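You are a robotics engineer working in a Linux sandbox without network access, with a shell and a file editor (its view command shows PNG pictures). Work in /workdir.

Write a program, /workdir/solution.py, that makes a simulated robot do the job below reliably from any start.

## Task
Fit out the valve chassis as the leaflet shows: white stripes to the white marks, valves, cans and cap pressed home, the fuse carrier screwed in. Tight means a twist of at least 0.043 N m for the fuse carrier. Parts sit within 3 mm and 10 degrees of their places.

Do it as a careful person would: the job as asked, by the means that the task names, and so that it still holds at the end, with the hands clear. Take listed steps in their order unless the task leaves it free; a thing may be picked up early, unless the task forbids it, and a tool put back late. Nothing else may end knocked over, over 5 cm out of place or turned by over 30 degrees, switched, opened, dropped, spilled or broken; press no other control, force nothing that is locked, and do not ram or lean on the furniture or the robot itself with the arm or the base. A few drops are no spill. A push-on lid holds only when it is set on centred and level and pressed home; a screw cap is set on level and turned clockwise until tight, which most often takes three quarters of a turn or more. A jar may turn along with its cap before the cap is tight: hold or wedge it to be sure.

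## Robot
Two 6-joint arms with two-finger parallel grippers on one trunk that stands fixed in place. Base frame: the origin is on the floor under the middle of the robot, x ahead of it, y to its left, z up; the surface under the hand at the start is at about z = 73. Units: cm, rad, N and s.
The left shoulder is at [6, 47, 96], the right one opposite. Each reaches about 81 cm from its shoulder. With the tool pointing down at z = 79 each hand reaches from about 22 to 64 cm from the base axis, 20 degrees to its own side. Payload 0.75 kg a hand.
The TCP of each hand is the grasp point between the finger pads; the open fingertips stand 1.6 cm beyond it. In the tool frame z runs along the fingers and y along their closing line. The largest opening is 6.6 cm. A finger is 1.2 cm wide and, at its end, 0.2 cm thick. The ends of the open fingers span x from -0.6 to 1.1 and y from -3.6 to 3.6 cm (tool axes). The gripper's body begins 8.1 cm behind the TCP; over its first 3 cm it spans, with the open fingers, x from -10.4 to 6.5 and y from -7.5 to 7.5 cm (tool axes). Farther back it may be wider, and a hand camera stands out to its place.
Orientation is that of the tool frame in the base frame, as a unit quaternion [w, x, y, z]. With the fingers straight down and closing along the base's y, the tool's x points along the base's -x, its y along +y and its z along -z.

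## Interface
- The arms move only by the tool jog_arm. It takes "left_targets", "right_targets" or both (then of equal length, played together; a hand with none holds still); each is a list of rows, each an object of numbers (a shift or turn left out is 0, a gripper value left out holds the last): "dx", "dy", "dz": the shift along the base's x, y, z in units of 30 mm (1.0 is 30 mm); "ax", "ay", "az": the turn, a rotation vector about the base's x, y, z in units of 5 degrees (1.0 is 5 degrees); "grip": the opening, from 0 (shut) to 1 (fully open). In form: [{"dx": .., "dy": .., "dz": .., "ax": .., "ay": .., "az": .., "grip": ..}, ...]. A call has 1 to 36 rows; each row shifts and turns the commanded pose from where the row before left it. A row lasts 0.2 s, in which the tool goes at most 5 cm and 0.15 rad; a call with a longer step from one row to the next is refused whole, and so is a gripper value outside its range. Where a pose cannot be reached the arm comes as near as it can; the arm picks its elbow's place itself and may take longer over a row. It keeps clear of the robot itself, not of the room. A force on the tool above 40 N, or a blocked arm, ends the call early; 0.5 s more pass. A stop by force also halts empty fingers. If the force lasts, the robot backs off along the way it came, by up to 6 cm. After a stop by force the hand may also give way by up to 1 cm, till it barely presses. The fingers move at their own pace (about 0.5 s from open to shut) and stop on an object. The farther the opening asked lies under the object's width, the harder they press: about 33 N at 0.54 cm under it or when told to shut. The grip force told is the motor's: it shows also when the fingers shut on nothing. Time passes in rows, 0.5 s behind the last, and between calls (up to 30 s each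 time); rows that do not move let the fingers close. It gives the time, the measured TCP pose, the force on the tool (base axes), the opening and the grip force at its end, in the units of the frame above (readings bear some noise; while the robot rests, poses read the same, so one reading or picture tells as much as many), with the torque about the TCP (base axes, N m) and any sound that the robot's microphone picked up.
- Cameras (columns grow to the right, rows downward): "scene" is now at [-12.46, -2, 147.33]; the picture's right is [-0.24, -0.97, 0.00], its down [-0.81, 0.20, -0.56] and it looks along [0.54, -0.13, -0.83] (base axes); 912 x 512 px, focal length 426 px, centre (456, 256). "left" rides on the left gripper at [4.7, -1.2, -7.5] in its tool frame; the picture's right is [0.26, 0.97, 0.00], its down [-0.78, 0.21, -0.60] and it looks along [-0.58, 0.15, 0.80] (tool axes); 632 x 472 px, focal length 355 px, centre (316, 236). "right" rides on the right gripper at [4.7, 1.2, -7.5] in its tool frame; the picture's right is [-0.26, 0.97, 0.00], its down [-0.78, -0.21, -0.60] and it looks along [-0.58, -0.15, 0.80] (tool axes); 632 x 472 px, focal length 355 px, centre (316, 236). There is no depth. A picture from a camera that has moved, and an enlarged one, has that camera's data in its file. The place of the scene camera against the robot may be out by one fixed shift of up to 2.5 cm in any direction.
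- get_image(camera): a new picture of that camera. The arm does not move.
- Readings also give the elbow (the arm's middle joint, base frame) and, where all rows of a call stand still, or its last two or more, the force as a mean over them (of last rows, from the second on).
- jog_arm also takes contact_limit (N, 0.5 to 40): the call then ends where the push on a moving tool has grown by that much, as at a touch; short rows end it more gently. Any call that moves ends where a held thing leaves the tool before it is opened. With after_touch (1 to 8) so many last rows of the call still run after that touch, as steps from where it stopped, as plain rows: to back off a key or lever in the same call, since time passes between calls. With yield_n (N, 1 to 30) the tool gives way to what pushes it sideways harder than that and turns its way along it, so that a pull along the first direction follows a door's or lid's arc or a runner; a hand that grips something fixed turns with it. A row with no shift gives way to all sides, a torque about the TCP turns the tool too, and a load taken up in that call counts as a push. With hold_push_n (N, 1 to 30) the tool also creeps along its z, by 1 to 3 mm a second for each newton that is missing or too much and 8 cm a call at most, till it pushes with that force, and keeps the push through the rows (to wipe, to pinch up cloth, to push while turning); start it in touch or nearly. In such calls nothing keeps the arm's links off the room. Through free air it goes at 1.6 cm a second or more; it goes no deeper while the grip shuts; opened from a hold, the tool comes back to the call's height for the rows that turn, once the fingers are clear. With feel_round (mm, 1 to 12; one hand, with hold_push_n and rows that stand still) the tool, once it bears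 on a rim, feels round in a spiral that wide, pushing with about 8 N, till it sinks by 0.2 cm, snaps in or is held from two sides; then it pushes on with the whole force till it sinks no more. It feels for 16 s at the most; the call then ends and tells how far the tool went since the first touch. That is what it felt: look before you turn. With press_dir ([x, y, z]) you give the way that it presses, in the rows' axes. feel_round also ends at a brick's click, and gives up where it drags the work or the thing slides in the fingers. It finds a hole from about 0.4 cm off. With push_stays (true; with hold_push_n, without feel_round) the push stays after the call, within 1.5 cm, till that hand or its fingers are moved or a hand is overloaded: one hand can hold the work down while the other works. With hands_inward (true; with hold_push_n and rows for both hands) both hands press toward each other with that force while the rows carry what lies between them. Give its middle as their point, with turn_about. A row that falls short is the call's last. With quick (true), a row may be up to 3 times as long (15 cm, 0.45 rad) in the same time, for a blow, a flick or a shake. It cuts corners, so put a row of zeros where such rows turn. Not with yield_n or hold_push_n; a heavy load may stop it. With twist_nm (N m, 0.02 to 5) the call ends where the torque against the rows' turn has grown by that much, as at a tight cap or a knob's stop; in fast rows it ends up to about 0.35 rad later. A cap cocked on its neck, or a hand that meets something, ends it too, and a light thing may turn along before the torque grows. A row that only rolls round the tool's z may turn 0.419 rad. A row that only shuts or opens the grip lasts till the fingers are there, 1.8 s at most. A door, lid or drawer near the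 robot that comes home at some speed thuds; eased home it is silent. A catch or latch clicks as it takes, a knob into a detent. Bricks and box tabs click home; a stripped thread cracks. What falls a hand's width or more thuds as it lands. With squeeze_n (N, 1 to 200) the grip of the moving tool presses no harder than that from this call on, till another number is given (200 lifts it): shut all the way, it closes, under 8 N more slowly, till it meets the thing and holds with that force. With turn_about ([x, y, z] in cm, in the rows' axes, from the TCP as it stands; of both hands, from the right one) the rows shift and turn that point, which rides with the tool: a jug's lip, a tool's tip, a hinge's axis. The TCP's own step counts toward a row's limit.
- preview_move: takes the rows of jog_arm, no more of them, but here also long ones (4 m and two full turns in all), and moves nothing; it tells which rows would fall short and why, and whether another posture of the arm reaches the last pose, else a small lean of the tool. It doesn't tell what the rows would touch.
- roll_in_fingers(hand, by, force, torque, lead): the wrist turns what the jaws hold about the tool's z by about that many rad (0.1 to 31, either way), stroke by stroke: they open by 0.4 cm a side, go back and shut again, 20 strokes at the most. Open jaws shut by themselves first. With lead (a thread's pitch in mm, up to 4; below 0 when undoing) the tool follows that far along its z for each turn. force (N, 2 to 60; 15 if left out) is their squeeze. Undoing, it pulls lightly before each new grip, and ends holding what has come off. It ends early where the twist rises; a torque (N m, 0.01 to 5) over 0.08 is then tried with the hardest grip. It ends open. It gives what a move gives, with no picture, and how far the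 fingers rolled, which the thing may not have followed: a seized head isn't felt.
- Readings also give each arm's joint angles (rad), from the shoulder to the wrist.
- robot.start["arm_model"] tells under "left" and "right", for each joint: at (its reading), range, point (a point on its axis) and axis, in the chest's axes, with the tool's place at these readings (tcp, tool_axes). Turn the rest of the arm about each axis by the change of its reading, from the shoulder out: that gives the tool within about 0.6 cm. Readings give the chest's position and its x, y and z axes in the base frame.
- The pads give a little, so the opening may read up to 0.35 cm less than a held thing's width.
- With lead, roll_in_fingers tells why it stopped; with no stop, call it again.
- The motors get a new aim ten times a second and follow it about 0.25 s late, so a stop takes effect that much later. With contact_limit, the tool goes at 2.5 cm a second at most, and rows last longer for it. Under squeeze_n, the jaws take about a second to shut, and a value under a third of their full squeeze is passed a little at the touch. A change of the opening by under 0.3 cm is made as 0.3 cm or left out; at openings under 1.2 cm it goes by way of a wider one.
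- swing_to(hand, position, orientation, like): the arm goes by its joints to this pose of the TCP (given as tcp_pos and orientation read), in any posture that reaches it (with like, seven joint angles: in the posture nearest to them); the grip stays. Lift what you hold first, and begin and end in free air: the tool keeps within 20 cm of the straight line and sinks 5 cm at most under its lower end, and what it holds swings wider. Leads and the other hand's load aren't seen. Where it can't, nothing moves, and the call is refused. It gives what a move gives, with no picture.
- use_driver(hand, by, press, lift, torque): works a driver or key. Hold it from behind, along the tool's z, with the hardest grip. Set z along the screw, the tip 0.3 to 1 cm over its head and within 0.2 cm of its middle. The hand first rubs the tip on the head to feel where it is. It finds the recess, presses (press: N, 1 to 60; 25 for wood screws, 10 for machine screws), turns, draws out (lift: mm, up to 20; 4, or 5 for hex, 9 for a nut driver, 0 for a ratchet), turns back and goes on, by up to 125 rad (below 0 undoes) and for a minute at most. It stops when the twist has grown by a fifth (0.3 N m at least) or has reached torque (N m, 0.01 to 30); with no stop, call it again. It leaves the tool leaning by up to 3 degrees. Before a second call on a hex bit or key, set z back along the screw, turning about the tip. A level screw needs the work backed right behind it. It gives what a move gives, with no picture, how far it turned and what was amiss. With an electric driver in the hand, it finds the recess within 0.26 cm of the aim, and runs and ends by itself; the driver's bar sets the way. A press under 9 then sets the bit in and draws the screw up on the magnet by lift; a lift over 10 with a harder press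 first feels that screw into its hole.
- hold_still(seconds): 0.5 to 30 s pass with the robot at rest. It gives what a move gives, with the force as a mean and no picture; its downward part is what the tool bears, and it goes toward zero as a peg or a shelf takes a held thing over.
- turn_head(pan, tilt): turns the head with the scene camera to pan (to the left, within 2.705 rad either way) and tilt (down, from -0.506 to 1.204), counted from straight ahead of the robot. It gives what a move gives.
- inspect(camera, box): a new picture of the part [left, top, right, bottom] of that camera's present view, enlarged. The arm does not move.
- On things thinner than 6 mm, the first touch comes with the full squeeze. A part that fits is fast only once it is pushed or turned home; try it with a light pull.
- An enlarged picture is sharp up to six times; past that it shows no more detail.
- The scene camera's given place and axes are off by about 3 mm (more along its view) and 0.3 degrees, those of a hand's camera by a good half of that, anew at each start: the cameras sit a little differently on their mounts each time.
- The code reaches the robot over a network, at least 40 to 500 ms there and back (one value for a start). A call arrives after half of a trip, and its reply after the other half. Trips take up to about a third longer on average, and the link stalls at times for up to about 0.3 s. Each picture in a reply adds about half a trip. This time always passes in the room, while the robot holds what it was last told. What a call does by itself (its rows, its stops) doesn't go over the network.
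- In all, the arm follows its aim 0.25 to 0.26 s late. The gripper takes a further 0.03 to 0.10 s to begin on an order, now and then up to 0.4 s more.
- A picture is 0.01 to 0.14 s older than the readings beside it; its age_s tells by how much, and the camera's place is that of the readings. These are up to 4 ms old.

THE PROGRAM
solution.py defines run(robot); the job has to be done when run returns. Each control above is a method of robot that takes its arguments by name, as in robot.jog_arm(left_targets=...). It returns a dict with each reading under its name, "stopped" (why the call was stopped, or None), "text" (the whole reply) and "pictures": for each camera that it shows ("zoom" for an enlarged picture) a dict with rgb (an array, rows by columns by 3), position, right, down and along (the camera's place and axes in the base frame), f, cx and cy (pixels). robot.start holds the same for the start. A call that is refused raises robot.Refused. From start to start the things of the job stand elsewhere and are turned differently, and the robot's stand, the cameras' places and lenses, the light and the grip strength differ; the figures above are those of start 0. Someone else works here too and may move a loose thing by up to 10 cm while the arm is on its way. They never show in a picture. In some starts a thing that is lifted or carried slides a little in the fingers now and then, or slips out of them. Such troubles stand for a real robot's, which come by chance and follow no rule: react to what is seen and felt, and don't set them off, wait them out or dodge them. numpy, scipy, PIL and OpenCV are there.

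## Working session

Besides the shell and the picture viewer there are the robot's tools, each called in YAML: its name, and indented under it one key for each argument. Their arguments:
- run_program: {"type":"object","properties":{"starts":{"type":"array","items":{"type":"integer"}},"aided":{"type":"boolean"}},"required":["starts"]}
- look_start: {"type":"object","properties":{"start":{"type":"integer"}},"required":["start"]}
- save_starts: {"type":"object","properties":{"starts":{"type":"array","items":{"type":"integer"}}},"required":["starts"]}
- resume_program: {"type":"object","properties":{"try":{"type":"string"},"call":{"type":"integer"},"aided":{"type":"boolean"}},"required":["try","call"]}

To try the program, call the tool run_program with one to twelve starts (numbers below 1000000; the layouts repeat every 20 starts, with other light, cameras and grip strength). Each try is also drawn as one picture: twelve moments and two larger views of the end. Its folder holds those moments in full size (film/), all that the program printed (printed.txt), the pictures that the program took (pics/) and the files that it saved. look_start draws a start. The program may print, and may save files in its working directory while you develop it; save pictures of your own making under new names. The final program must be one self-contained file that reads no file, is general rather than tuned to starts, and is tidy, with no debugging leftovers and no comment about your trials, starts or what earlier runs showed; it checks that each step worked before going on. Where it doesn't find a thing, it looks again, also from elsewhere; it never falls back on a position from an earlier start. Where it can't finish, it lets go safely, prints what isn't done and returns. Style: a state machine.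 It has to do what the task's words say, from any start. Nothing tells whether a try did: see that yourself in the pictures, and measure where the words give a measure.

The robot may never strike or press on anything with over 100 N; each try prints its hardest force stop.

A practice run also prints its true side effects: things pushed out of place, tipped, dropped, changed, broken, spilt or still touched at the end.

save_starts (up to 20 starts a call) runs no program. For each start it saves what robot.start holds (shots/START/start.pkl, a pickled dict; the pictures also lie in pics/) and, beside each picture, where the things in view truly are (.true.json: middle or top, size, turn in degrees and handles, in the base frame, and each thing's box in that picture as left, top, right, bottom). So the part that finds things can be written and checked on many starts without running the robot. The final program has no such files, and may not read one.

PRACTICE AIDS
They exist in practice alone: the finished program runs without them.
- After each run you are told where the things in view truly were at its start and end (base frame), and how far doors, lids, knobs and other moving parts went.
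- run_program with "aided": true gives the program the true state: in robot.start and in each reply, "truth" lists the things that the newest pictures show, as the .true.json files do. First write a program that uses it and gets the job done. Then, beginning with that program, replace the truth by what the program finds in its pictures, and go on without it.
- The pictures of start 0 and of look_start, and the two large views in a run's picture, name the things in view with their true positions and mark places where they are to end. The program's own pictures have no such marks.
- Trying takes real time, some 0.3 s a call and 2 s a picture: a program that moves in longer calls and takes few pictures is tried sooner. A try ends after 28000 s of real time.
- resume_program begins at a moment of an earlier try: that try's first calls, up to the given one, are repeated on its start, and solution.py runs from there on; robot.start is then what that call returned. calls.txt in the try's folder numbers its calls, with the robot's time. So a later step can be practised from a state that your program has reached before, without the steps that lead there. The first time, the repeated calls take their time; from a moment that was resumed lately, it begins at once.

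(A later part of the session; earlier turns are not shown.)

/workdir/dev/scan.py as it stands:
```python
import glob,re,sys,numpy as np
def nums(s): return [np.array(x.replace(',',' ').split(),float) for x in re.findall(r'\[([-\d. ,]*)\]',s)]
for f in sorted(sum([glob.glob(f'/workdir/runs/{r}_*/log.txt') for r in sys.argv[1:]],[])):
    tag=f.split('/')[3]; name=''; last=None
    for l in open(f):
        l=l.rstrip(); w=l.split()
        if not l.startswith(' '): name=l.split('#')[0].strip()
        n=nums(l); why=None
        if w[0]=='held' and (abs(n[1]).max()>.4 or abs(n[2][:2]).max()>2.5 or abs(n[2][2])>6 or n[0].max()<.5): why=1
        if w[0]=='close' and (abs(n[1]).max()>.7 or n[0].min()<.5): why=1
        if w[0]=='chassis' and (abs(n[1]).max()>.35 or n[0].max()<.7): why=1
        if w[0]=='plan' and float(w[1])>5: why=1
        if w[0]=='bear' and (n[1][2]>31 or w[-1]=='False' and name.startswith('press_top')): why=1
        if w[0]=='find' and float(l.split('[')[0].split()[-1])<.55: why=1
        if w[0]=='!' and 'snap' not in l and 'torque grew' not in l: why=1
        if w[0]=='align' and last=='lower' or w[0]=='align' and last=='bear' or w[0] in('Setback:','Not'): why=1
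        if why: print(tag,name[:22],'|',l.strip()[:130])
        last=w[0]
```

run_program:
  starts: [140,142,144,145,146,149,150,151,153,157,158,159]

```text
start 140: the program ran to its end; ended at 916 s after 557 calls; force stops 0; side effects: none; picture: runs/035_start140/film.png
truly, at the start (base frame, cm): fuse carrier middle [57.3, -25.7, 75.3], turned 57.0 degrees; black valve middle [64.6, 18.2, 79.2], turned -103.0 degrees; green valve middle [61.2, 24.1, 78.4], turned -43.0 degrees; plug-in capacitor middle [62.7, -29.3, 78.3], turned -88.0 degrees; white top cap middle [61.3, 30.1, 73.8], turned 121.0 degrees; red valve middle [51.6, 17.7, 77.6], turned -63.0 degrees; red valve middle [54.6, 23.8, 77.6], turned -128.0 degrees; red valve middle [58.1, 18.0, 77.6], turned -78.0 degrees; screening can middle [48.4, -27.1, 77.7], turned 57.0 degrees; screening can middle [54.0, -30.8, 77.7], turned 57.0 degrees; screening can middle [59.6, -34.4, 77.7], turned 57.0 degrees; brown valve middle [51.8, -22.2, 78.1], turned -153.0 degrees; small valve stand middle [55.6, -28.2, 74.2], turned -123.0 degrees; valve chassis middle [52.3, -3.0, 76.7], turned -90.0 degrees
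truly, at the end (base frame, cm): fuse carrier middle [52.1, -9.6, 78.2], turned 30.0 degrees; black valve middle [56.5, 6.8, 81.8], turned -90.0 degrees; green valve middle [56.5, 0.6, 80.9], turned -91.0 degrees; plug-in capacitor middle [56.5, -5.6, 80.8], turned -90.0 degrees; white top cap middle [56.5, 6.8, 87.1], turned 120.0 degrees; red valve middle [48.3, -5.6, 80.1], turned -90.0 degrees; red valve middle [48.3, 0.6, 80.1], turned -90.0 degrees; red valve middle [48.3, 6.8, 80.1], turned -91.0 degrees; screening can middle [48.3, 6.8, 80.3], turned 107.0 degrees; screening can middle [48.3, 0.6, 80.3], turned 115.0 degrees; screening can middle [48.3, -5.6, 80.3], turned 88.0 degrees; brown valve middle [48.3, -12.2, 80.6], turned -89.0 degrees; scrap tray middle [51.8, 49.0, 74.2], turned -90.0 degrees; new winding middle [47.8, 61.0, 74.7], turned 90.0 degrees; small valve stand middle [55.6, -28.2, 74.2], turned -123.0 degrees; burnt winding middle [57.8, 61.0, 74.7], turned 90.0 degrees
The chassis is fitted out.

start 142: the program ran to its end; ended at 526 s after 263 calls; force stops 0; side effects: none; picture: runs/035_start142/film.png
truly, at the start (base frame, cm): fuse carrier middle [50.5, -23.6, 75.3], turned 89.0 degrees; black valve middle [57.2, 15.6, 79.2], turned -110.0 degrees; green valve middle [54.5, 21.9, 78.4], turned -50.0 degrees; plug-in capacitor middle [57.0, -23.7, 78.3], turned -56.0 degrees; white top cap middle [53.2, 29.3, 73.8], turned 117.0 degrees; red valve middle [44.2, 16.7, 77.6], turned -70.0 degrees; red valve middle [47.9, 22.4, 77.6], turned -135.0 degrees; red valve middle [50.7, 16.2, 77.6], turned -85.0 degrees; screening can middle [43.7, -29.5, 77.7], turned 89.0 degrees; screening can middle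 [50.4, -29.6, 77.7], turned 89.0 degrees; screening can middle [57.1, -29.7, 77.7], turned 89.0 degrees; brown valve middle [44.0, -23.5, 78.1], turned -121.0 degrees; small valve stand middle [50.4, -26.6, 74.2], turned -91.0 degrees; valve chassis middle [52.3, -3.0, 76.7], turned -90.0 degrees; valve stand middle [50.9, 19.1, 74.2], turned -95.0 degrees
truly, at the end (base frame, cm): fuse carrier middle [52.1, -9.6, 78.2], turned 29.0 degrees; black valve middle [54.7, 17.9, 76.4], turned -122.0 degrees; green valve middle [56.5, 0.6, 80.9], turned -90.0 degrees; plug-in capacitor middle [56.5, -5.6, 80.8], turned -90.0 degrees; white top cap middle [53.2, 29.3, 73.8], turned 117.0 degrees; red valve middle [44.2, 16.8, 77.6], turned -70.0 degrees; red valve middle [47.9, 22.4, 77.6], turned -135.0 degrees; red valve middle [50.6, 16.2, 77.6], turned -85.0 degrees; screening can middle [43.7, -29.5, 77.7], turned 89.0 degrees; screening can middle [50.4, -29.6, 77.7], turned 89.0 degrees; screening can middle [57.1, -29.7, 77.7], turned 89.0 degrees; brown valve middle [44.0, -23.5, 78.1], turned -121.0 degrees; scrap tray middle [51.8, 49.0, 74.2], turned -90.0 degrees; new winding middle [47.8, 61.0, 74.7], turned 90.0 degrees; small valve stand middle [50.4, -26.6, 74.2], turned -91.0 degrees; valve stand middle [50.9, 19.2, 74.2], turned -95.0 degrees
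Setback: the chassis is not where it was.
Setback: the chassis is not where it was.
Setback: the chassis is not where it was.
Setback: the chassis is not where it was.
Setback: the chassis is not where it was.
Not fitted: black valve, white cap, red valve, red valve, red valve, can, can, can, brown valve.

start 144: the program ran to its end; ended at 988 s after 564 calls; force stops 0; side effects: none; picture: runs/035_start144/film.png
truly, at the start (base frame, cm): fuse carrier middle [44.0, -25.4, 75.3], turned 60.0 degrees; black valve middle [60.9, 15.2, 79.2], turned -111.0 degrees; green valve middle [58.3, 21.5, 78.4], turned -51.0 degrees; plug-in capacitor middle [49.6, -28.7, 78.3], turned -85.0 degrees; white top cap middle [41.1, 23.5, 73.8], turned 101.0 degrees; red valve middle [48.0, 16.5, 77.6], turned -71.0 degrees; red valve middle [51.8, 22.2, 77.6], turned -136.0 degrees; red valve middle [54.5, 15.9, 77.6], turned -86.0 degrees; screening can middle [35.2, -27.3, 77.7], turned 60.0 degrees; screening can middle [41.0, -30.6, 77.7], turned 60.0 degrees; screening can middle [46.8, -34.0, 77.7], turned 60.0 degrees; brown valve middle [38.4, -22.2, 78.1], turned -150.0 degrees; small valve stand middle [42.5, -28.0, 74.2], turned -120.0 degrees; valve chassis middle [52.3, -3.0, 76.7], turned -90.0 degrees; valve stand middle [54.8, 18.9, 74.2], turned -96.0 degrees
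truly, at the end (base frame, cm): fuse carrier middle [52.1, -9.6, 78.2], turned 8.0 degrees; black valve middle [56.5, 6.8, 81.8], turned -90.0 degrees; green valve middle [56.5, 0.6, 80.9], turned -90.0 degrees; plug-in capacitor middle [56.5, -5.6, 80.8], turned -90.0 degrees; white top cap middle [56.5, 6.8, 87.1], turned 136.0 degrees; red valve middle [48.3, -5.6, 80.1], turned -91.0 degrees; red valve middle [48.3, 0.6, 80.1], turned -91.0 degrees; red valve middle [48.3, 6.8, 80.1], turned -90.0 degrees; screening can middle [48.3, 6.8, 80.3], turned 106.0 degrees; screening can middle [48.3, 0.6, 80.3], turned 118.0 degrees; screening can middle [48.3, -5.6, 80.3], turned 88.0 degrees; brown valve middle [48.3, -12.2, 80.6], turned -89.0 degrees; small valve stand middle [42.6, -28.1, 74.2], turned -120.0 degrees; scrap tray middle [51.8, 49.0, 74.2], turned -90.0 degrees; new winding middle [47.8, 61.0, 74.7], turned 90.0 degrees; burnt winding middle [57.8, 61.0, 74.7], turned 90.0 degrees
Setback: the jaws missed the fuse carrier.
Setback: the jaws missed the white cap.
The chassis is fitted out.

start 145: the program ran to its end; ended at 1007 s after 574 calls; force stops 0; side effects: none; picture: runs/035_start145/film.png
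truly, at the start (base frame, cm): fuse carrier middle [47.7, -22.8, 75.3], turned 89.0 degrees; black valve middle [49.9, 18.0, 79.2], turned -101.0 degrees; green valve middle [46.3, 23.8, 78.4], turned -41.0 degrees; plug-in capacitor middle [54.2, -22.9, 78.3], turned -56.0 degrees; white top cap middle [47.7, 32.2, 73.8], turned 59.0 degrees; red valve middle [36.9, 17.2, 77.6], turned -61.0 degrees; red valve middle [39.7, 23.4, 77.6], turned -126.0 degrees; red valve middle [43.4, 17.6, 77.6], turned -76.0 degrees; screening can middle [41.0, -28.8, 77.7], turned 89.0 degrees; screening can middle [47.7, -28.8, 77.7], turned 89.0 degrees; screening can middle [54.4, -28.9, 77.7], turned 89.0 degrees; brown valve middle [41.2, -22.8, 78.1], turned -121.0 degrees; valve chassis middle [52.3, -3.0, 76.7], turned -90.0 degrees; valve stand middle [43.2, 20.6, 74.2], turned -86.0 degrees; small valve stand middle [47.7, -25.8, 74.2], turned -91.0 degrees; leaflet middle [73.3, -6.4, 86.3], turned -87.0 degrees
truly, at the end (base frame, cm): fuse carrier middle [52.1, -9.6, 78.2], turned -45.0 degrees; black valve middle [56.5, 6.8, 81.8], turned -90.0 degrees; green valve middle [56.5, 0.6, 80.9], turned -90.0 degrees; plug-in capacitor middle [56.5, -5.6, 80.8], turned -90.0 degrees; white top cap middle [56.5, 6.8, 87.1], turned 40.0 degrees; red valve middle [48.3, -5.6, 80.1], turned -90.0 degrees; red valve middle [48.3, 0.6, 80.1], turned -91.0 degrees; red valve middle [48.3, 6.8, 80.1], turned -91.0 degrees; screening can middle [48.3, 6.8, 80.3], turned 106.0 degrees; screening can middle [48.3, 0.6, 80.3], turned 143.0 degrees; screening can middle [48.3, -5.6, 80.3], turned 115.0 degrees; brown valve middle [48.3, -12.2, 80.6], turned -90.0 degrees;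 scrap tray middle [51.8, 49.0, 74.2], turned -90.0 degrees; small valve stand middle [47.7, -25.9, 74.2], turned -91.0 degrees; new winding middle [47.8, 61.0, 74.7], turned 90.0 degrees; valve stand middle [43.2, 20.5, 74.2], turned -86.0 degrees
The chassis is fitted out.

start 146: the program ran to its end; ended at 1062 s after 547 calls; force stops 0; side effects: none; picture: runs/035_start146/film.png
truly, at the start (base frame, cm): fuse carrier middle [57.1, -23.7, 75.3], turned 105.0 degrees; black valve middle [50.5, 17.3, 79.2], turned -111.0 degrees; green valve middle [47.9, 23.6, 78.4], turned -51.0 degrees; plug-in capacitor middle [63.3, -22.0, 78.3], turned -40.0 degrees; white top cap middle [50.8, 32.8, 73.8], turned 90.0 degrees; red valve middle [37.6, 18.6, 77.6], turned -71.0 degrees; red valve middle [41.4, 24.2, 77.6], turned -136.0 degrees; red valve middle [44.0, 17.9, 77.6], turned -86.0 degrees; screening can middle [52.2, -31.3, 77.7], turned 105.0 degrees; screening can middle [58.7, -29.5, 77.7], turned 105.0 degrees; screening can middle [65.1, -27.7, 77.7], turned 105.0 degrees; brown valve middle [50.8, -25.4, 78.1], turned -105.0 degrees; valve stand middle [44.3, 20.9, 74.2], turned -96.0 degrees; valve chassis middle [52.3, -3.0, 76.7], turned -90.0 degrees; small valve stand middle [57.9, -26.6, 74.2], turned -75.0 degrees
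truly, at the end (base frame, cm): fuse carrier middle [52.0, -9.6, 78.2], turned -152.0 degrees; black valve middle [56.5, 6.7, 81.8], turned -90.0 degrees; green valve middle [56.4, 0.5, 80.9], turned -91.0 degrees; plug-in capacitor middle [56.4, -5.7, 80.8], turned -91.0 degrees; white top cap middle [56.5, 6.7, 87.1], turned 69.0 degrees; red valve middle [48.2, -5.6, 80.1], turned -90.0 degrees; red valve middle [48.2, 0.6, 80.1], turned -91.0 degrees; red valve middle [48.3, 6.8, 80.1], turned -91.0 degrees; screening can middle [48.3, 6.8, 80.3], turned 130.0 degrees; screening can middle [48.2, 0.6, 80.3], turned 174.0 degrees; screening can middle [48.2, -5.6, 80.3], turned 124.0 degrees; brown valve middle [48.1, -12.2, 80.6], turned -90.0 degrees; scrap tray middle [51.8, 49.0, 74.2], turned -90.0 degrees; new winding middle [47.8, 61.0, 74.7], turned 90.0 degrees; valve stand middle [44.7, 20.7, 74.2], turned -96.0 degrees; small valve stand middle [57.9, -26.6, 74.2], turned -75.0 degrees
The chassis is fitted out.

start 149: the program ran to its end; ended at 1177 s after 569 calls; force stops 0; side effects: none; picture: runs/035_start149/film.png
truly, at the start (base frame, cm): fuse carrier middle [57.1, -25.9, 75.3], turned 121.0 degrees; black valve middle [55.3, 16.4, 79.2], turned -114.0 degrees; green valve middle [53.1, 22.8, 78.4], turned -54.0 degrees; plug-in capacitor middle [62.7, -22.5, 78.3], turned -24.0 degrees; white top cap middle [42.6, 32.0, 73.8], turned 90.0 degrees; red valve middle [42.5, 18.4, 77.6], turned -74.0 degrees; red valve middle [46.6, 23.9, 77.6], turned -139.0 degrees; red valve middle [48.9, 17.4, 77.6], turned -89.0 degrees; screening can middle [54.5, -34.5, 77.7], turned 121.0 degrees; screening can middle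 [60.2, -31.0, 77.7], turned 121.0 degrees; screening can middle [65.9, -27.6, 77.7], turned 121.0 degrees; brown valve middle [51.5, -29.3, 78.1], turned -89.0 degrees; valve chassis middle [52.3, -3.0, 76.7], turned -90.0 degrees; valve stand middle [49.4, 20.4, 74.2], turned -99.0 degrees; small valve stand middle [58.7, -28.5, 74.2], turned -59.0 degrees
truly, at the end (base frame, cm): fuse carrier middle [52.1, -9.6, 78.2], turned 41.0 degrees; black valve middle [56.5, 6.8, 81.8], turned -89.0 degrees; green valve middle [56.5, 0.6, 80.9], turned -90.0 degrees; plug-in capacitor middle [56.5, -5.6, 80.8], turned -89.0 degrees; white top cap middle [56.5, 6.8, 87.1], turned 94.0 degrees; red valve middle [48.3, -5.6, 80.1], turned -91.0 degrees; red valve middle [48.3, 0.6, 80.1], turned -91.0 degrees; red valve middle [48.3, 6.8, 80.1], turned -90.0 degrees; screening can middle [48.3, 6.8, 80.3], turned 140.0 degrees; screening can middle [48.3, 0.6, 80.3], turned 176.0 degrees; screening can middle [48.3, -5.6, 80.3], turned 148.0 degrees; brown valve middle [48.3, -12.2, 80.6], turned -89.0 degrees; scrap tray middle [51.8, 49.0, 74.2], turned -90.0 degrees; new winding middle [47.8, 61.0, 74.7], turned 90.0 degrees; valve stand middle [49.5, 20.3, 74.2], turned -99.0 degrees; small valve stand middle [58.7, -28.5, 74.2], turned -59.0 degrees
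The chassis is fitted out.

start 150: the program ran to its end; ended at 1038 s after 587 calls; force stops 0; side effects: none; picture: runs/035_start150/film.png
truly, at the start (base frame, cm): fuse carrier middle [55.7, -25.0, 75.3], turned 83.0 degrees; black valve middle [64.2, 15.1, 79.2], turned -114.0 degrees; green valve middle [61.9, 21.5, 78.4], turned -54.0 degrees; plug-in capacitor middle [62.1, -25.8, 78.3], turned -62.0 degrees; white top cap middle [59.9, 31.2, 73.8], turned 71.0 degrees; red valve middle [51.3, 17.1, 77.6], turned -74.0 degrees; red valve middle [55.4, 22.5, 77.6], turned -139.0 degrees; red valve middle [57.8, 16.1, 77.6], turned -89.0 degrees; screening can middle [48.3, -30.2, 77.7], turned 83.0 degrees; screening can middle [55.0, -31.0, 77.7], turned 83.0 degrees; screening can middle [61.6, -31.7, 77.7], turned 83.0 degrees; brown valve middle [49.2, -24.3, 78.1], turned -127.0 degrees; small valve stand middle [55.3, -28.0, 74.2], turned -97.0 degrees; valve chassis middle [52.3, -3.0, 76.7], turned -90.0 degrees; valve stand middle [58.2, 19.0, 74.2], turned -99.0 degrees
truly, at the end (base frame, cm): fuse carrier middle [52.1, -9.6, 78.2], turned 33.0 degrees; black valve middle [56.5, 6.8, 81.8], turned -89.0 degrees; green valve middle [56.5, 0.6, 80.9], turned -91.0 degrees; plug-in capacitor middle [56.5, -5.6, 80.8], turned -91.0 degrees; white top cap middle [56.5, 6.8, 87.1], turned 49.0 degrees; red valve middle [48.3, -5.6, 80.1], turned -91.0 degrees; red valve middle [48.3, 0.6, 80.1], turned -91.0 degrees; red valve middle [48.3, 6.8, 80.1], turned -90.0 degrees; screening can middle [48.3, 6.8, 80.3], turned 103.0 degrees; screening can middle [48.3, 0.6, 80.3], turned 140.0 degrees; screening can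 middle [48.3, -5.6, 80.3], turned 124.0 degrees; brown valve middle [48.3, -12.2, 80.6], turned -90.0 degrees; scrap tray middle [51.8, 49.0, 74.2], turned -90.0 degrees; new winding middle [47.8, 61.0, 74.7], turned 90.0 degrees; small valve stand middle [55.3, -28.0, 74.2], turned -97.0 degrees; burnt winding middle [57.8, 61.0, 74.7], turned 90.0 degrees
The chassis is fitted out.

start 151: the program ran to its end; ended at 912 s after 548 calls; force stops 0; side effects: none; picture: runs/035_start151/film.png
truly, at the start (base frame, cm): fuse carrier middle [51.6, -23.3, 75.3], turned 103.0 degrees; black valve middle [51.5, 18.6, 79.2], turned -102.0 degrees; green valve middle [48.0, 24.4, 78.4], turned -42.0 degrees; plug-in capacitor middle [57.9, -21.8, 78.3], turned -42.0 degrees; white top cap middle [50.3, 32.1, 73.8], turned 95.0 degrees; red valve middle [38.5, 18.0, 77.6], turned -62.0 degrees; red valve middle [41.4, 24.1, 77.6], turned -127.0 degrees; red valve middle [45.0, 18.3, 77.6], turned -77.0 degrees; screening can middle [46.4, -30.7, 77.7], turned 103.0 degrees; screening can middle [53.0, -29.2, 77.7], turned 103.0 degrees; screening can middle [59.5, -27.6, 77.7], turned 103.0 degrees; brown valve middle [45.2, -24.8, 78.1], turned -107.0 degrees; small valve stand middle [52.3, -26.2, 74.2], turned -77.0 degrees; valve chassis middle [52.3, -3.0, 76.7], turned -90.0 degrees; valve stand middle [44.8, 21.3, 74.2], turned -87.0 degrees; leaflet middle [76.5, -15.2, 86.3], turned -86.0 degrees
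truly, at the end (base frame, cm): fuse carrier middle [52.1, -9.6, 78.2], turned -9.0 degrees; black valve middle [56.5, 6.8, 81.8], turned -90.0 degrees; green valve middle [56.5, 0.6, 80.9], turned -90.0 degrees; plug-in capacitor middle [56.5, -5.6, 80.8], turned -90.0 degrees; white top cap middle [56.5, 6.8, 87.1], turned 75.0 degrees; red valve middle [48.3, -5.6, 80.1], turned -90.0 degrees; red valve middle [48.3, 0.6, 80.1], turned -90.0 degrees; red valve middle [48.3, 6.8, 80.1], turned -91.0 degrees; screening can middle [48.3, 6.8, 80.3], turned 123.0 degrees; screening can middle [48.3, 0.6, 80.3], turned 153.0 degrees; screening can middle [48.3, -5.6, 80.3], turned 125.0 degrees; brown valve middle [48.3, -12.2, 80.6], turned -89.0 degrees; scrap tray middle [51.8, 49.0, 74.2], turned -90.0 degrees; new winding middle [47.8, 61.0, 74.7], turned 90.0 degrees; valve stand middle [44.9, 21.2, 74.2], turned -87.0 degrees; small valve stand middle [52.2, -26.2, 74.2], turned -77.0 degrees
The chassis is fitted out.

start 153: the program ran to its end; ended at 1075 s after 569 calls; force stops 0; side effects: none; picture: runs/035_start153/film.png
truly, at the start (base frame, cm): fuse carrier middle [53.4, -26.4, 75.3], turned 77.0 degrees; black valve middle [52.0, 14.9, 79.2], turned -117.0 degrees; green valve middle [50.2, 21.5, 78.4], turned -57.0 degrees; plug-in capacitor middle [59.7, -27.8, 78.3], turned -68.0 degrees; white top cap middle [63.2, 30.2, 73.8], turned 63.0 degrees; red valve middle [39.3, 17.6, 77.6], turned -77.0 degrees; red valve middle [43.7, 22.8, 77.6], turned -142.0 degrees; red valve middle [45.7, 16.3, 77.6], turned -92.0 degrees; screening can middle [45.5, -30.7, 77.7], turned 77.0 degrees; screening can middle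 [52.0, -32.2, 77.7], turned 77.0 degrees; screening can middle [58.5, -33.7, 77.7], turned 77.0 degrees; brown valve middle [47.0, -24.9, 78.1], turned -133.0 degrees; small valve stand middle [52.7, -29.3, 74.2], turned -103.0 degrees; valve chassis middle [52.3, -3.0, 76.7], turned -90.0 degrees; valve stand middle [46.3, 19.2, 74.2], turned -102.0 degrees
truly, at the end (base frame, cm): fuse carrier middle [52.1, -9.6, 78.2], turned -10.0 degrees; black valve middle [56.5, 6.8, 81.8], turned -90.0 degrees; green valve middle [56.5, 0.6, 80.9], turned -91.0 degrees; plug-in capacitor middle [56.5, -5.6, 80.8], turned -91.0 degrees; white top cap middle [56.5, 6.8, 87.1], turned 40.0 degrees; red valve middle [48.3, -5.6, 80.1], turned -86.0 degrees; red valve middle [48.3, 0.6, 80.1], turned -90.0 degrees; red valve middle [48.3, 6.8, 80.1], turned -90.0 degrees; screening can middle [48.3, 6.8, 80.3], turned 95.0 degrees; screening can middle [48.3, 0.6, 80.3], turned 130.0 degrees; screening can middle [48.3, -5.6, 80.3], turned 106.0 degrees; brown valve middle [48.3, -12.2, 80.6], turned -89.0 degrees; scrap tray middle [51.8, 49.0, 74.2], turned -90.0 degrees; new winding middle [47.8, 61.0, 74.7], turned 90.0 degrees; small valve stand middle [52.6, -29.3, 74.2], turned -103.0 degrees; valve stand middle [46.5, 19.1, 74.2], turned -102.0 degrees
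The chassis is fitted out.

start 157: the program ran to its end; ended at 1046 s after 577 calls; force stops 0; side effects: none; picture: runs/035_start157/film.png
truly, at the start (base frame, cm): fuse carrier middle [59.8, -26.5, 75.3], turned 105.0 degrees; black valve middle [64.5, 18.1, 79.2], turned -102.0 degrees; green valve middle [60.9, 23.9, 78.4], turned -42.0 degrees; plug-in capacitor middle [66.1, -24.8, 78.3], turned -40.0 degrees; white top cap middle [39.9, 20.9, 73.8], turned 95.0 degrees; red valve middle [51.5, 17.3, 77.6], turned -62.0 degrees; red valve middle [54.3, 23.5, 77.6], turned -127.0 degrees; red valve middle [58.0, 17.7, 77.6], turned -77.0 degrees; screening can middle [54.9, -34.0, 77.7], turned 105.0 degrees; screening can middle [61.4, -32.3, 77.7], turned 105.0 degrees; screening can middle [67.9, -30.6, 77.7], turned 105.0 degrees; brown valve middle [53.6, -28.2, 78.1], turned -105.0 degrees; valve chassis middle [52.3, -3.0, 76.7], turned -90.0 degrees; small valve stand middle [60.6, -29.4, 74.2], turned -75.0 degrees; valve stand middle [57.8, 20.7, 74.2], turned -87.0 degrees
truly, at the end (base frame, cm): fuse carrier middle [52.0, -9.7, 78.2], turned -115.0 degrees; black valve middle [56.5, 6.7, 81.8], turned -90.0 degrees; green valve middle [56.5, 0.5, 80.9], turned -90.0 degrees; plug-in capacitor middle [56.4, -5.7, 80.8], turned -91.0 degrees; white top cap middle [56.5, 6.7, 87.1], turned 93.0 degrees; red valve middle [48.2, -5.6, 80.1], turned -91.0 degrees; red valve middle [48.3, 0.6, 80.1], turned -91.0 degrees; red valve middle [48.3, 6.8, 80.1], turned -90.0 degrees; screening can middle [48.3, 6.8, 80.3], turned 132.0 degrees; screening can middle [48.3, 0.6, 80.3], turned 147.0 degrees; screening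 can middle [48.2, -5.6, 80.3], turned 135.0 degrees; brown valve middle [48.2, -12.2, 80.6], turned -89.0 degrees; scrap tray middle [51.8, 49.0, 74.2], turned -90.0 degrees; new winding middle [47.8, 61.0, 74.7], turned 90.0 degrees; small valve stand middle [60.5, -29.4, 74.2], turned -75.0 degrees; burnt winding middle [57.8, 61.0, 74.7], turned 90.0 degrees
The chassis is fitted out.

start 158: the program ran to its end; ended at 1106 s after 573 calls; force stops 0; side effects: none; picture: runs/035_start158/film.png
truly, at the start (base frame, cm): fuse carrier middle [59.6, -21.6, 75.3], turned 97.0 degrees; black valve middle [55.4, 17.7, 79.2], turned -98.0 degrees; green valve middle [51.5, 23.3, 78.4], turned -38.0 degrees; plug-in capacitor middle [66.0, -20.8, 78.3], turned -48.0 degrees; white top cap middle [54.5, 29.9, 73.8], turned 122.0 degrees; red valve middle [42.5, 16.2, 77.6], turned -58.0 degrees; red valve middle [45.0, 22.6, 77.6], turned -123.0 degrees; red valve middle [48.9, 17.0, 77.6], turned -73.0 degrees; screening can middle [53.7, -28.4, 77.7], turned 97.0 degrees; screening can middle [60.3, -27.5, 77.7], turned 97.0 degrees; screening can middle [67.0, -26.7, 77.7], turned 97.0 degrees; brown valve middle [53.1, -22.4, 78.1], turned -113.0 degrees; valve chassis middle [52.3, -3.0, 76.7], turned -90.0 degrees; valve stand middle [48.6, 20.0, 74.2], turned -83.0 degrees; small valve stand middle [60.0, -24.6, 74.2], turned -83.0 degrees
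truly, at the end (base frame, cm): fuse carrier middle [52.1, -9.6, 78.2], turned -13.0 degrees; black valve middle [56.5, 6.8, 81.8], turned -90.0 degrees; green valve middle [56.5, 0.6, 80.9], turned -89.0 degrees; plug-in capacitor middle [56.5, -5.6, 80.8], turned -90.0 degrees; white top cap middle [56.5, 6.8, 87.1], turned 103.0 degrees; red valve middle [48.3, -5.6, 80.1], turned -91.0 degrees; red valve middle [48.3, 0.6, 80.1], turned -90.0 degrees; red valve middle [48.3, 6.8, 80.1], turned -90.0 degrees; screening can middle [48.3, 6.8, 80.3], turned 120.0 degrees; screening can middle [48.3, 0.6, 80.3], turned 150.0 degrees; screening can middle [48.3, -5.6, 80.3], turned 123.0 degrees; brown valve middle [48.3, -12.2, 80.6], turned -90.0 degrees; scrap tray middle [51.8, 49.0, 74.2], turned -90.0 degrees; new winding middle [47.8, 61.0, 74.7], turned 90.0 degrees; valve stand middle [48.6, 20.0, 74.2], turned -83.0 degrees; small valve stand middle [60.0, -24.6, 74.2], turned -83.0 degrees
The chassis is fitted out.

start 159: the program ran to its end; ended at 968 s after 524 calls; force stops 0; side effects: none; picture: runs/035_start159/film.png
truly, at the start (base frame, cm): fuse carrier middle [51.8, -26.2, 75.3], turned 70.0 degrees; black valve middle [68.3, 16.6, 79.2], turned -107.0 degrees; green valve middle [65.3, 22.7, 78.4], turned -47.0 degrees; plug-in capacitor middle [57.9, -28.4, 78.3], turned -75.0 degrees; white top cap middle [44.2, 33.3, 73.8], turned 117.0 degrees; red valve middle [55.3, 17.1, 77.6], turned -67.0 degrees; red valve middle [58.7, 23.0, 77.6], turned -132.0 degrees; red valve middle [61.8, 16.9, 77.6], turned -82.0 degrees; screening can middle [43.4, -29.5, 77.7], turned 70.0 degrees; screening can middle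 [49.7, -31.8, 77.7], turned 70.0 degrees; screening can middle [56.0, -34.1, 77.7], turned 70.0 degrees; brown valve middle [45.7, -23.9, 78.1], turned -140.0 degrees; small valve stand middle [50.8, -29.0, 74.2], turned -110.0 degrees; new winding middle [47.8, 61.0, 74.7], turned 90.0 degrees; transformer frame middle [50.8, 78.0, 78.3], turned -90.0 degrees; valve chassis middle [52.3, -3.0, 76.7], turned -90.0 degrees
truly, at the end (base frame, cm): fuse carrier middle [52.1, -9.6, 78.2], turned -32.0 degrees; black valve middle [56.5, 6.8, 81.8], turned -89.0 degrees; green valve middle [56.5, 0.6, 80.9], turned -91.0 degrees; plug-in capacitor middle [56.5, -5.6, 80.8], turned -91.0 degrees; white top cap middle [56.5, 6.8, 87.1], turned 98.0 degrees; red valve middle [48.3, -5.6, 80.1], turned -90.0 degrees; red valve middle [48.3, 0.6, 80.1], turned -90.0 degrees; red valve middle [48.3, 6.8, 80.1], turned -91.0 degrees; screening can middle [48.3, 6.8, 80.3], turned 133.0 degrees; screening can middle [48.3, 0.6, 80.3], turned 120.0 degrees; screening can middle [48.3, -5.6, 80.3], turned 99.0 degrees; brown valve middle [48.3, -12.2, 80.6], turned -89.0 degrees; scrap tray middle [51.8, 49.0, 74.2], turned -90.0 degrees; small valve stand middle [50.8, -29.0, 74.2], turned -110.0 degrees; new winding middle [47.8, 61.0, 74.7], turned 90.0 degrees; valve stand middle [62.0, 19.8, 74.2], turned -92.0 degrees
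The chassis is fitted out.
```

```bash
cd /workdir; python3 dev/scan.py 035; wc -l src/*; grep -n "chassis" runs/035_start142/log.txt | head -60; ls runs/035_start142
```

```text
035_start140 survey | find white cap 0.53 [59.93 30.59 73.00] -0
035_start140 survey | find white cap 0.52 [61.17 29.88 73.00] 0
035_start142 align black valve | held  [0.23, 0.37] moved [1.15 -0.53 1.71] [-5.6 -13.3 0.1]
035_start142 align black valve | held  [0.27, 0.35] moved [0.03 0.01 0.03] [0.1 -0.5 0.0]
035_start142 align black valve | align black valve #192 t=363 [56.58 6.64 86.60] F [3 -3 12] op 2.9
035_start142 align black valve | held  [0.23, 0.4] moved [1.07 -0.49 1.18] [-1.8 -7.2 0.2]
035_start142 align black valve | held  [0.41, 0.69] moved [-0.28 0.21 1.42] [0.3 -2.3 0.3]
035_start142 align black valve | align black valve #203 t=390 [57.07 7.38 86.06] F [8 -3 19] op 2.9
035_start142 align black valve | align black valve #211 t=404 [54.88 7.52 81.17] F [-4 1 -0] op 2.93
035_start142 align black valve | chassis TROUBLE [0.4, 0.19] [-0.00 0.00 0.00] -0.0
035_start142 Setback: the chassis i | Setback: the chassis is not where it was.
035_start142 align black valve | chassis TROUBLE [0.54, 0.52] [0.00 0.00 0.00] 0.0
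035_start142 Setback: the chassis i | Setback: the chassis is not where it was.
035_start142 align black valve | chassis TROUBLE [0.42, 0.45] [0.00 0.00 -0.00] -0.0
035_start142 Setback: the chassis i | Setback: the chassis is not where it was.
035_start142 align black valve | chassis TROUBLE [0.3, 0.46] [-0.00 0.00 0.00] -0.0
035_start142 Setback: the chassis i | Setback: the chassis is not where it was.
035_start142 align black valve | chassis TROUBLE [0.53, 0.52] [-0.00 0.00 0.00] -0.0
035_start142 Setback: the chassis i | Setback: the chassis is not where it was.
035_start142 Not fitted: black valv | Not fitted: black valve, white cap, red valve, red valve, red valve, can, can, can, brown valve.
035_start144 Setback: the jaws miss | Setback: the jaws missed the fuse carrier.
035_start144 Setback: the jaws miss | Setback: the jaws missed the white cap.
035_start145 survey | find white cap 0.00 [40.02 24.13 73.00] 0
035_start145 survey | find white cap 0.00 [41.70 25.41 73.00] 0
035_start145 align capacitor | align capacitor #134 t=278 [56.78 -5.24 84.97] F [4 2 -1] op 2.75
035_start145 align red valve | align red valve #294 t=553 [48.73 0.67 84.15] F [3 -3 -2] op 2.43
035_start149 approach capacitor | plan 6.10 grip 6.6 h90 t25 h23 t25
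035_start149 align white cap | align white cap #230 t=517 [56.62 7.26 90.84] F [-2 2 -1] op 1.72
035_start149 align white cap | align white cap #239 t=533 [56.59 7.14 90.82] F [1 -1 -1] op 1.72
035_start150 align can | align can #362 t=676 [48.25 7.05 92.74] F [-2 -3 -1] op 3.26
035_start151 survey | find white cap 0.00 [41.77 26.54 73.00] 0
035_start151 survey | find white cap 0.00 [43.84 25.82 73.00] 0
035_start157 approach capacitor | plan 5.53 grip 6.6 h73 t25 h23 t25
035_start158 approach capacitor | plan 5.58 grip 6.6 h65 t25 h23 t25
035_start159 align green valve | align green valve #161 t=334 [56.72 0.34 85.76] F [-0 -0 0] op 2.79
   20 src/00_head.py
  111 src/10_geom.py
  176 src/20_arm.py
  140 src/25_shapes.py
  164 src/30_plan.py
  255 src/50_vision.py
  107 src/60_calib.py
  205 src/70_world.py
  419 src/80_job.py
 1597 total
2:   find chassis 0.98 [53.69 -4.88 76.42] 0
9:   find chassis 0.97 [53.69 -4.88 76.42] 0
21:   chassis  [0.97] [0.00 -0.03 -0.02] 0.0 
55:   chassis  [0.93] [0.01 0.02 0.03] -0.1 
73:   chassis  [0.93] [-0.01 -0.04 -0.00] -0.2 
89:   chassis  [0.79] [-0.04 0.06 0.01] 0.1 
91:   chassis  [0.78] [0.07 -0.08 0.01] -0.0 
104:   chassis  [0.78] [-0.03 0.03 0.01] 0.0 
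106:   chassis  [0.73] [-0.00 -0.00 -0.00] -0.0 
108:   chassis  [0.74] [-0.01 0.01 -0.00] -0.0 
121:   chassis  [0.77] [0.02 -0.01 0.01] 0.0 
134:   chassis TROUBLE [0.4, 0.19] [-0.00 0.00 0.00] -0.0 
135:Setback: the chassis is not where it was.
138:   find chassis 0.96 [51.75 -3.16 76.42] -0
145:   chassis TROUBLE [0.54, 0.52] [0.00 0.00 0.00] 0.0 
146:Setback: the chassis is not where it was.
149:   find chassis 0.95 [51.92 -2.98 76.42] -0
156:   chassis TROUBLE [0.42, 0.45] [0.00 0.00 -0.00] -0.0 
157:Setback: the chassis is not where it was.
160:   find chassis 0.96 [51.56 -3.29 76.42] -0
167:   chassis TROUBLE [0.3, 0.46] [-0.00 0.00 0.00] -0.0 
168:Setback: the chassis is not where it was.
171:   find chassis 0.93 [51.77 -3.16 76.42] -0
178:   chassis TROUBLE [0.53, 0.52] [-0.00 0.00 0.00] -0.0 
179:Setback: the chassis is not where it was.
190:END 9 left; chassis [51.77 -3.16 76.42] calls 263 t 526.4 cpu 53
calls.txt
film
film.png
log.txt
pics
printed.txt
rec.pkl
solution.py
truth.pkl
```

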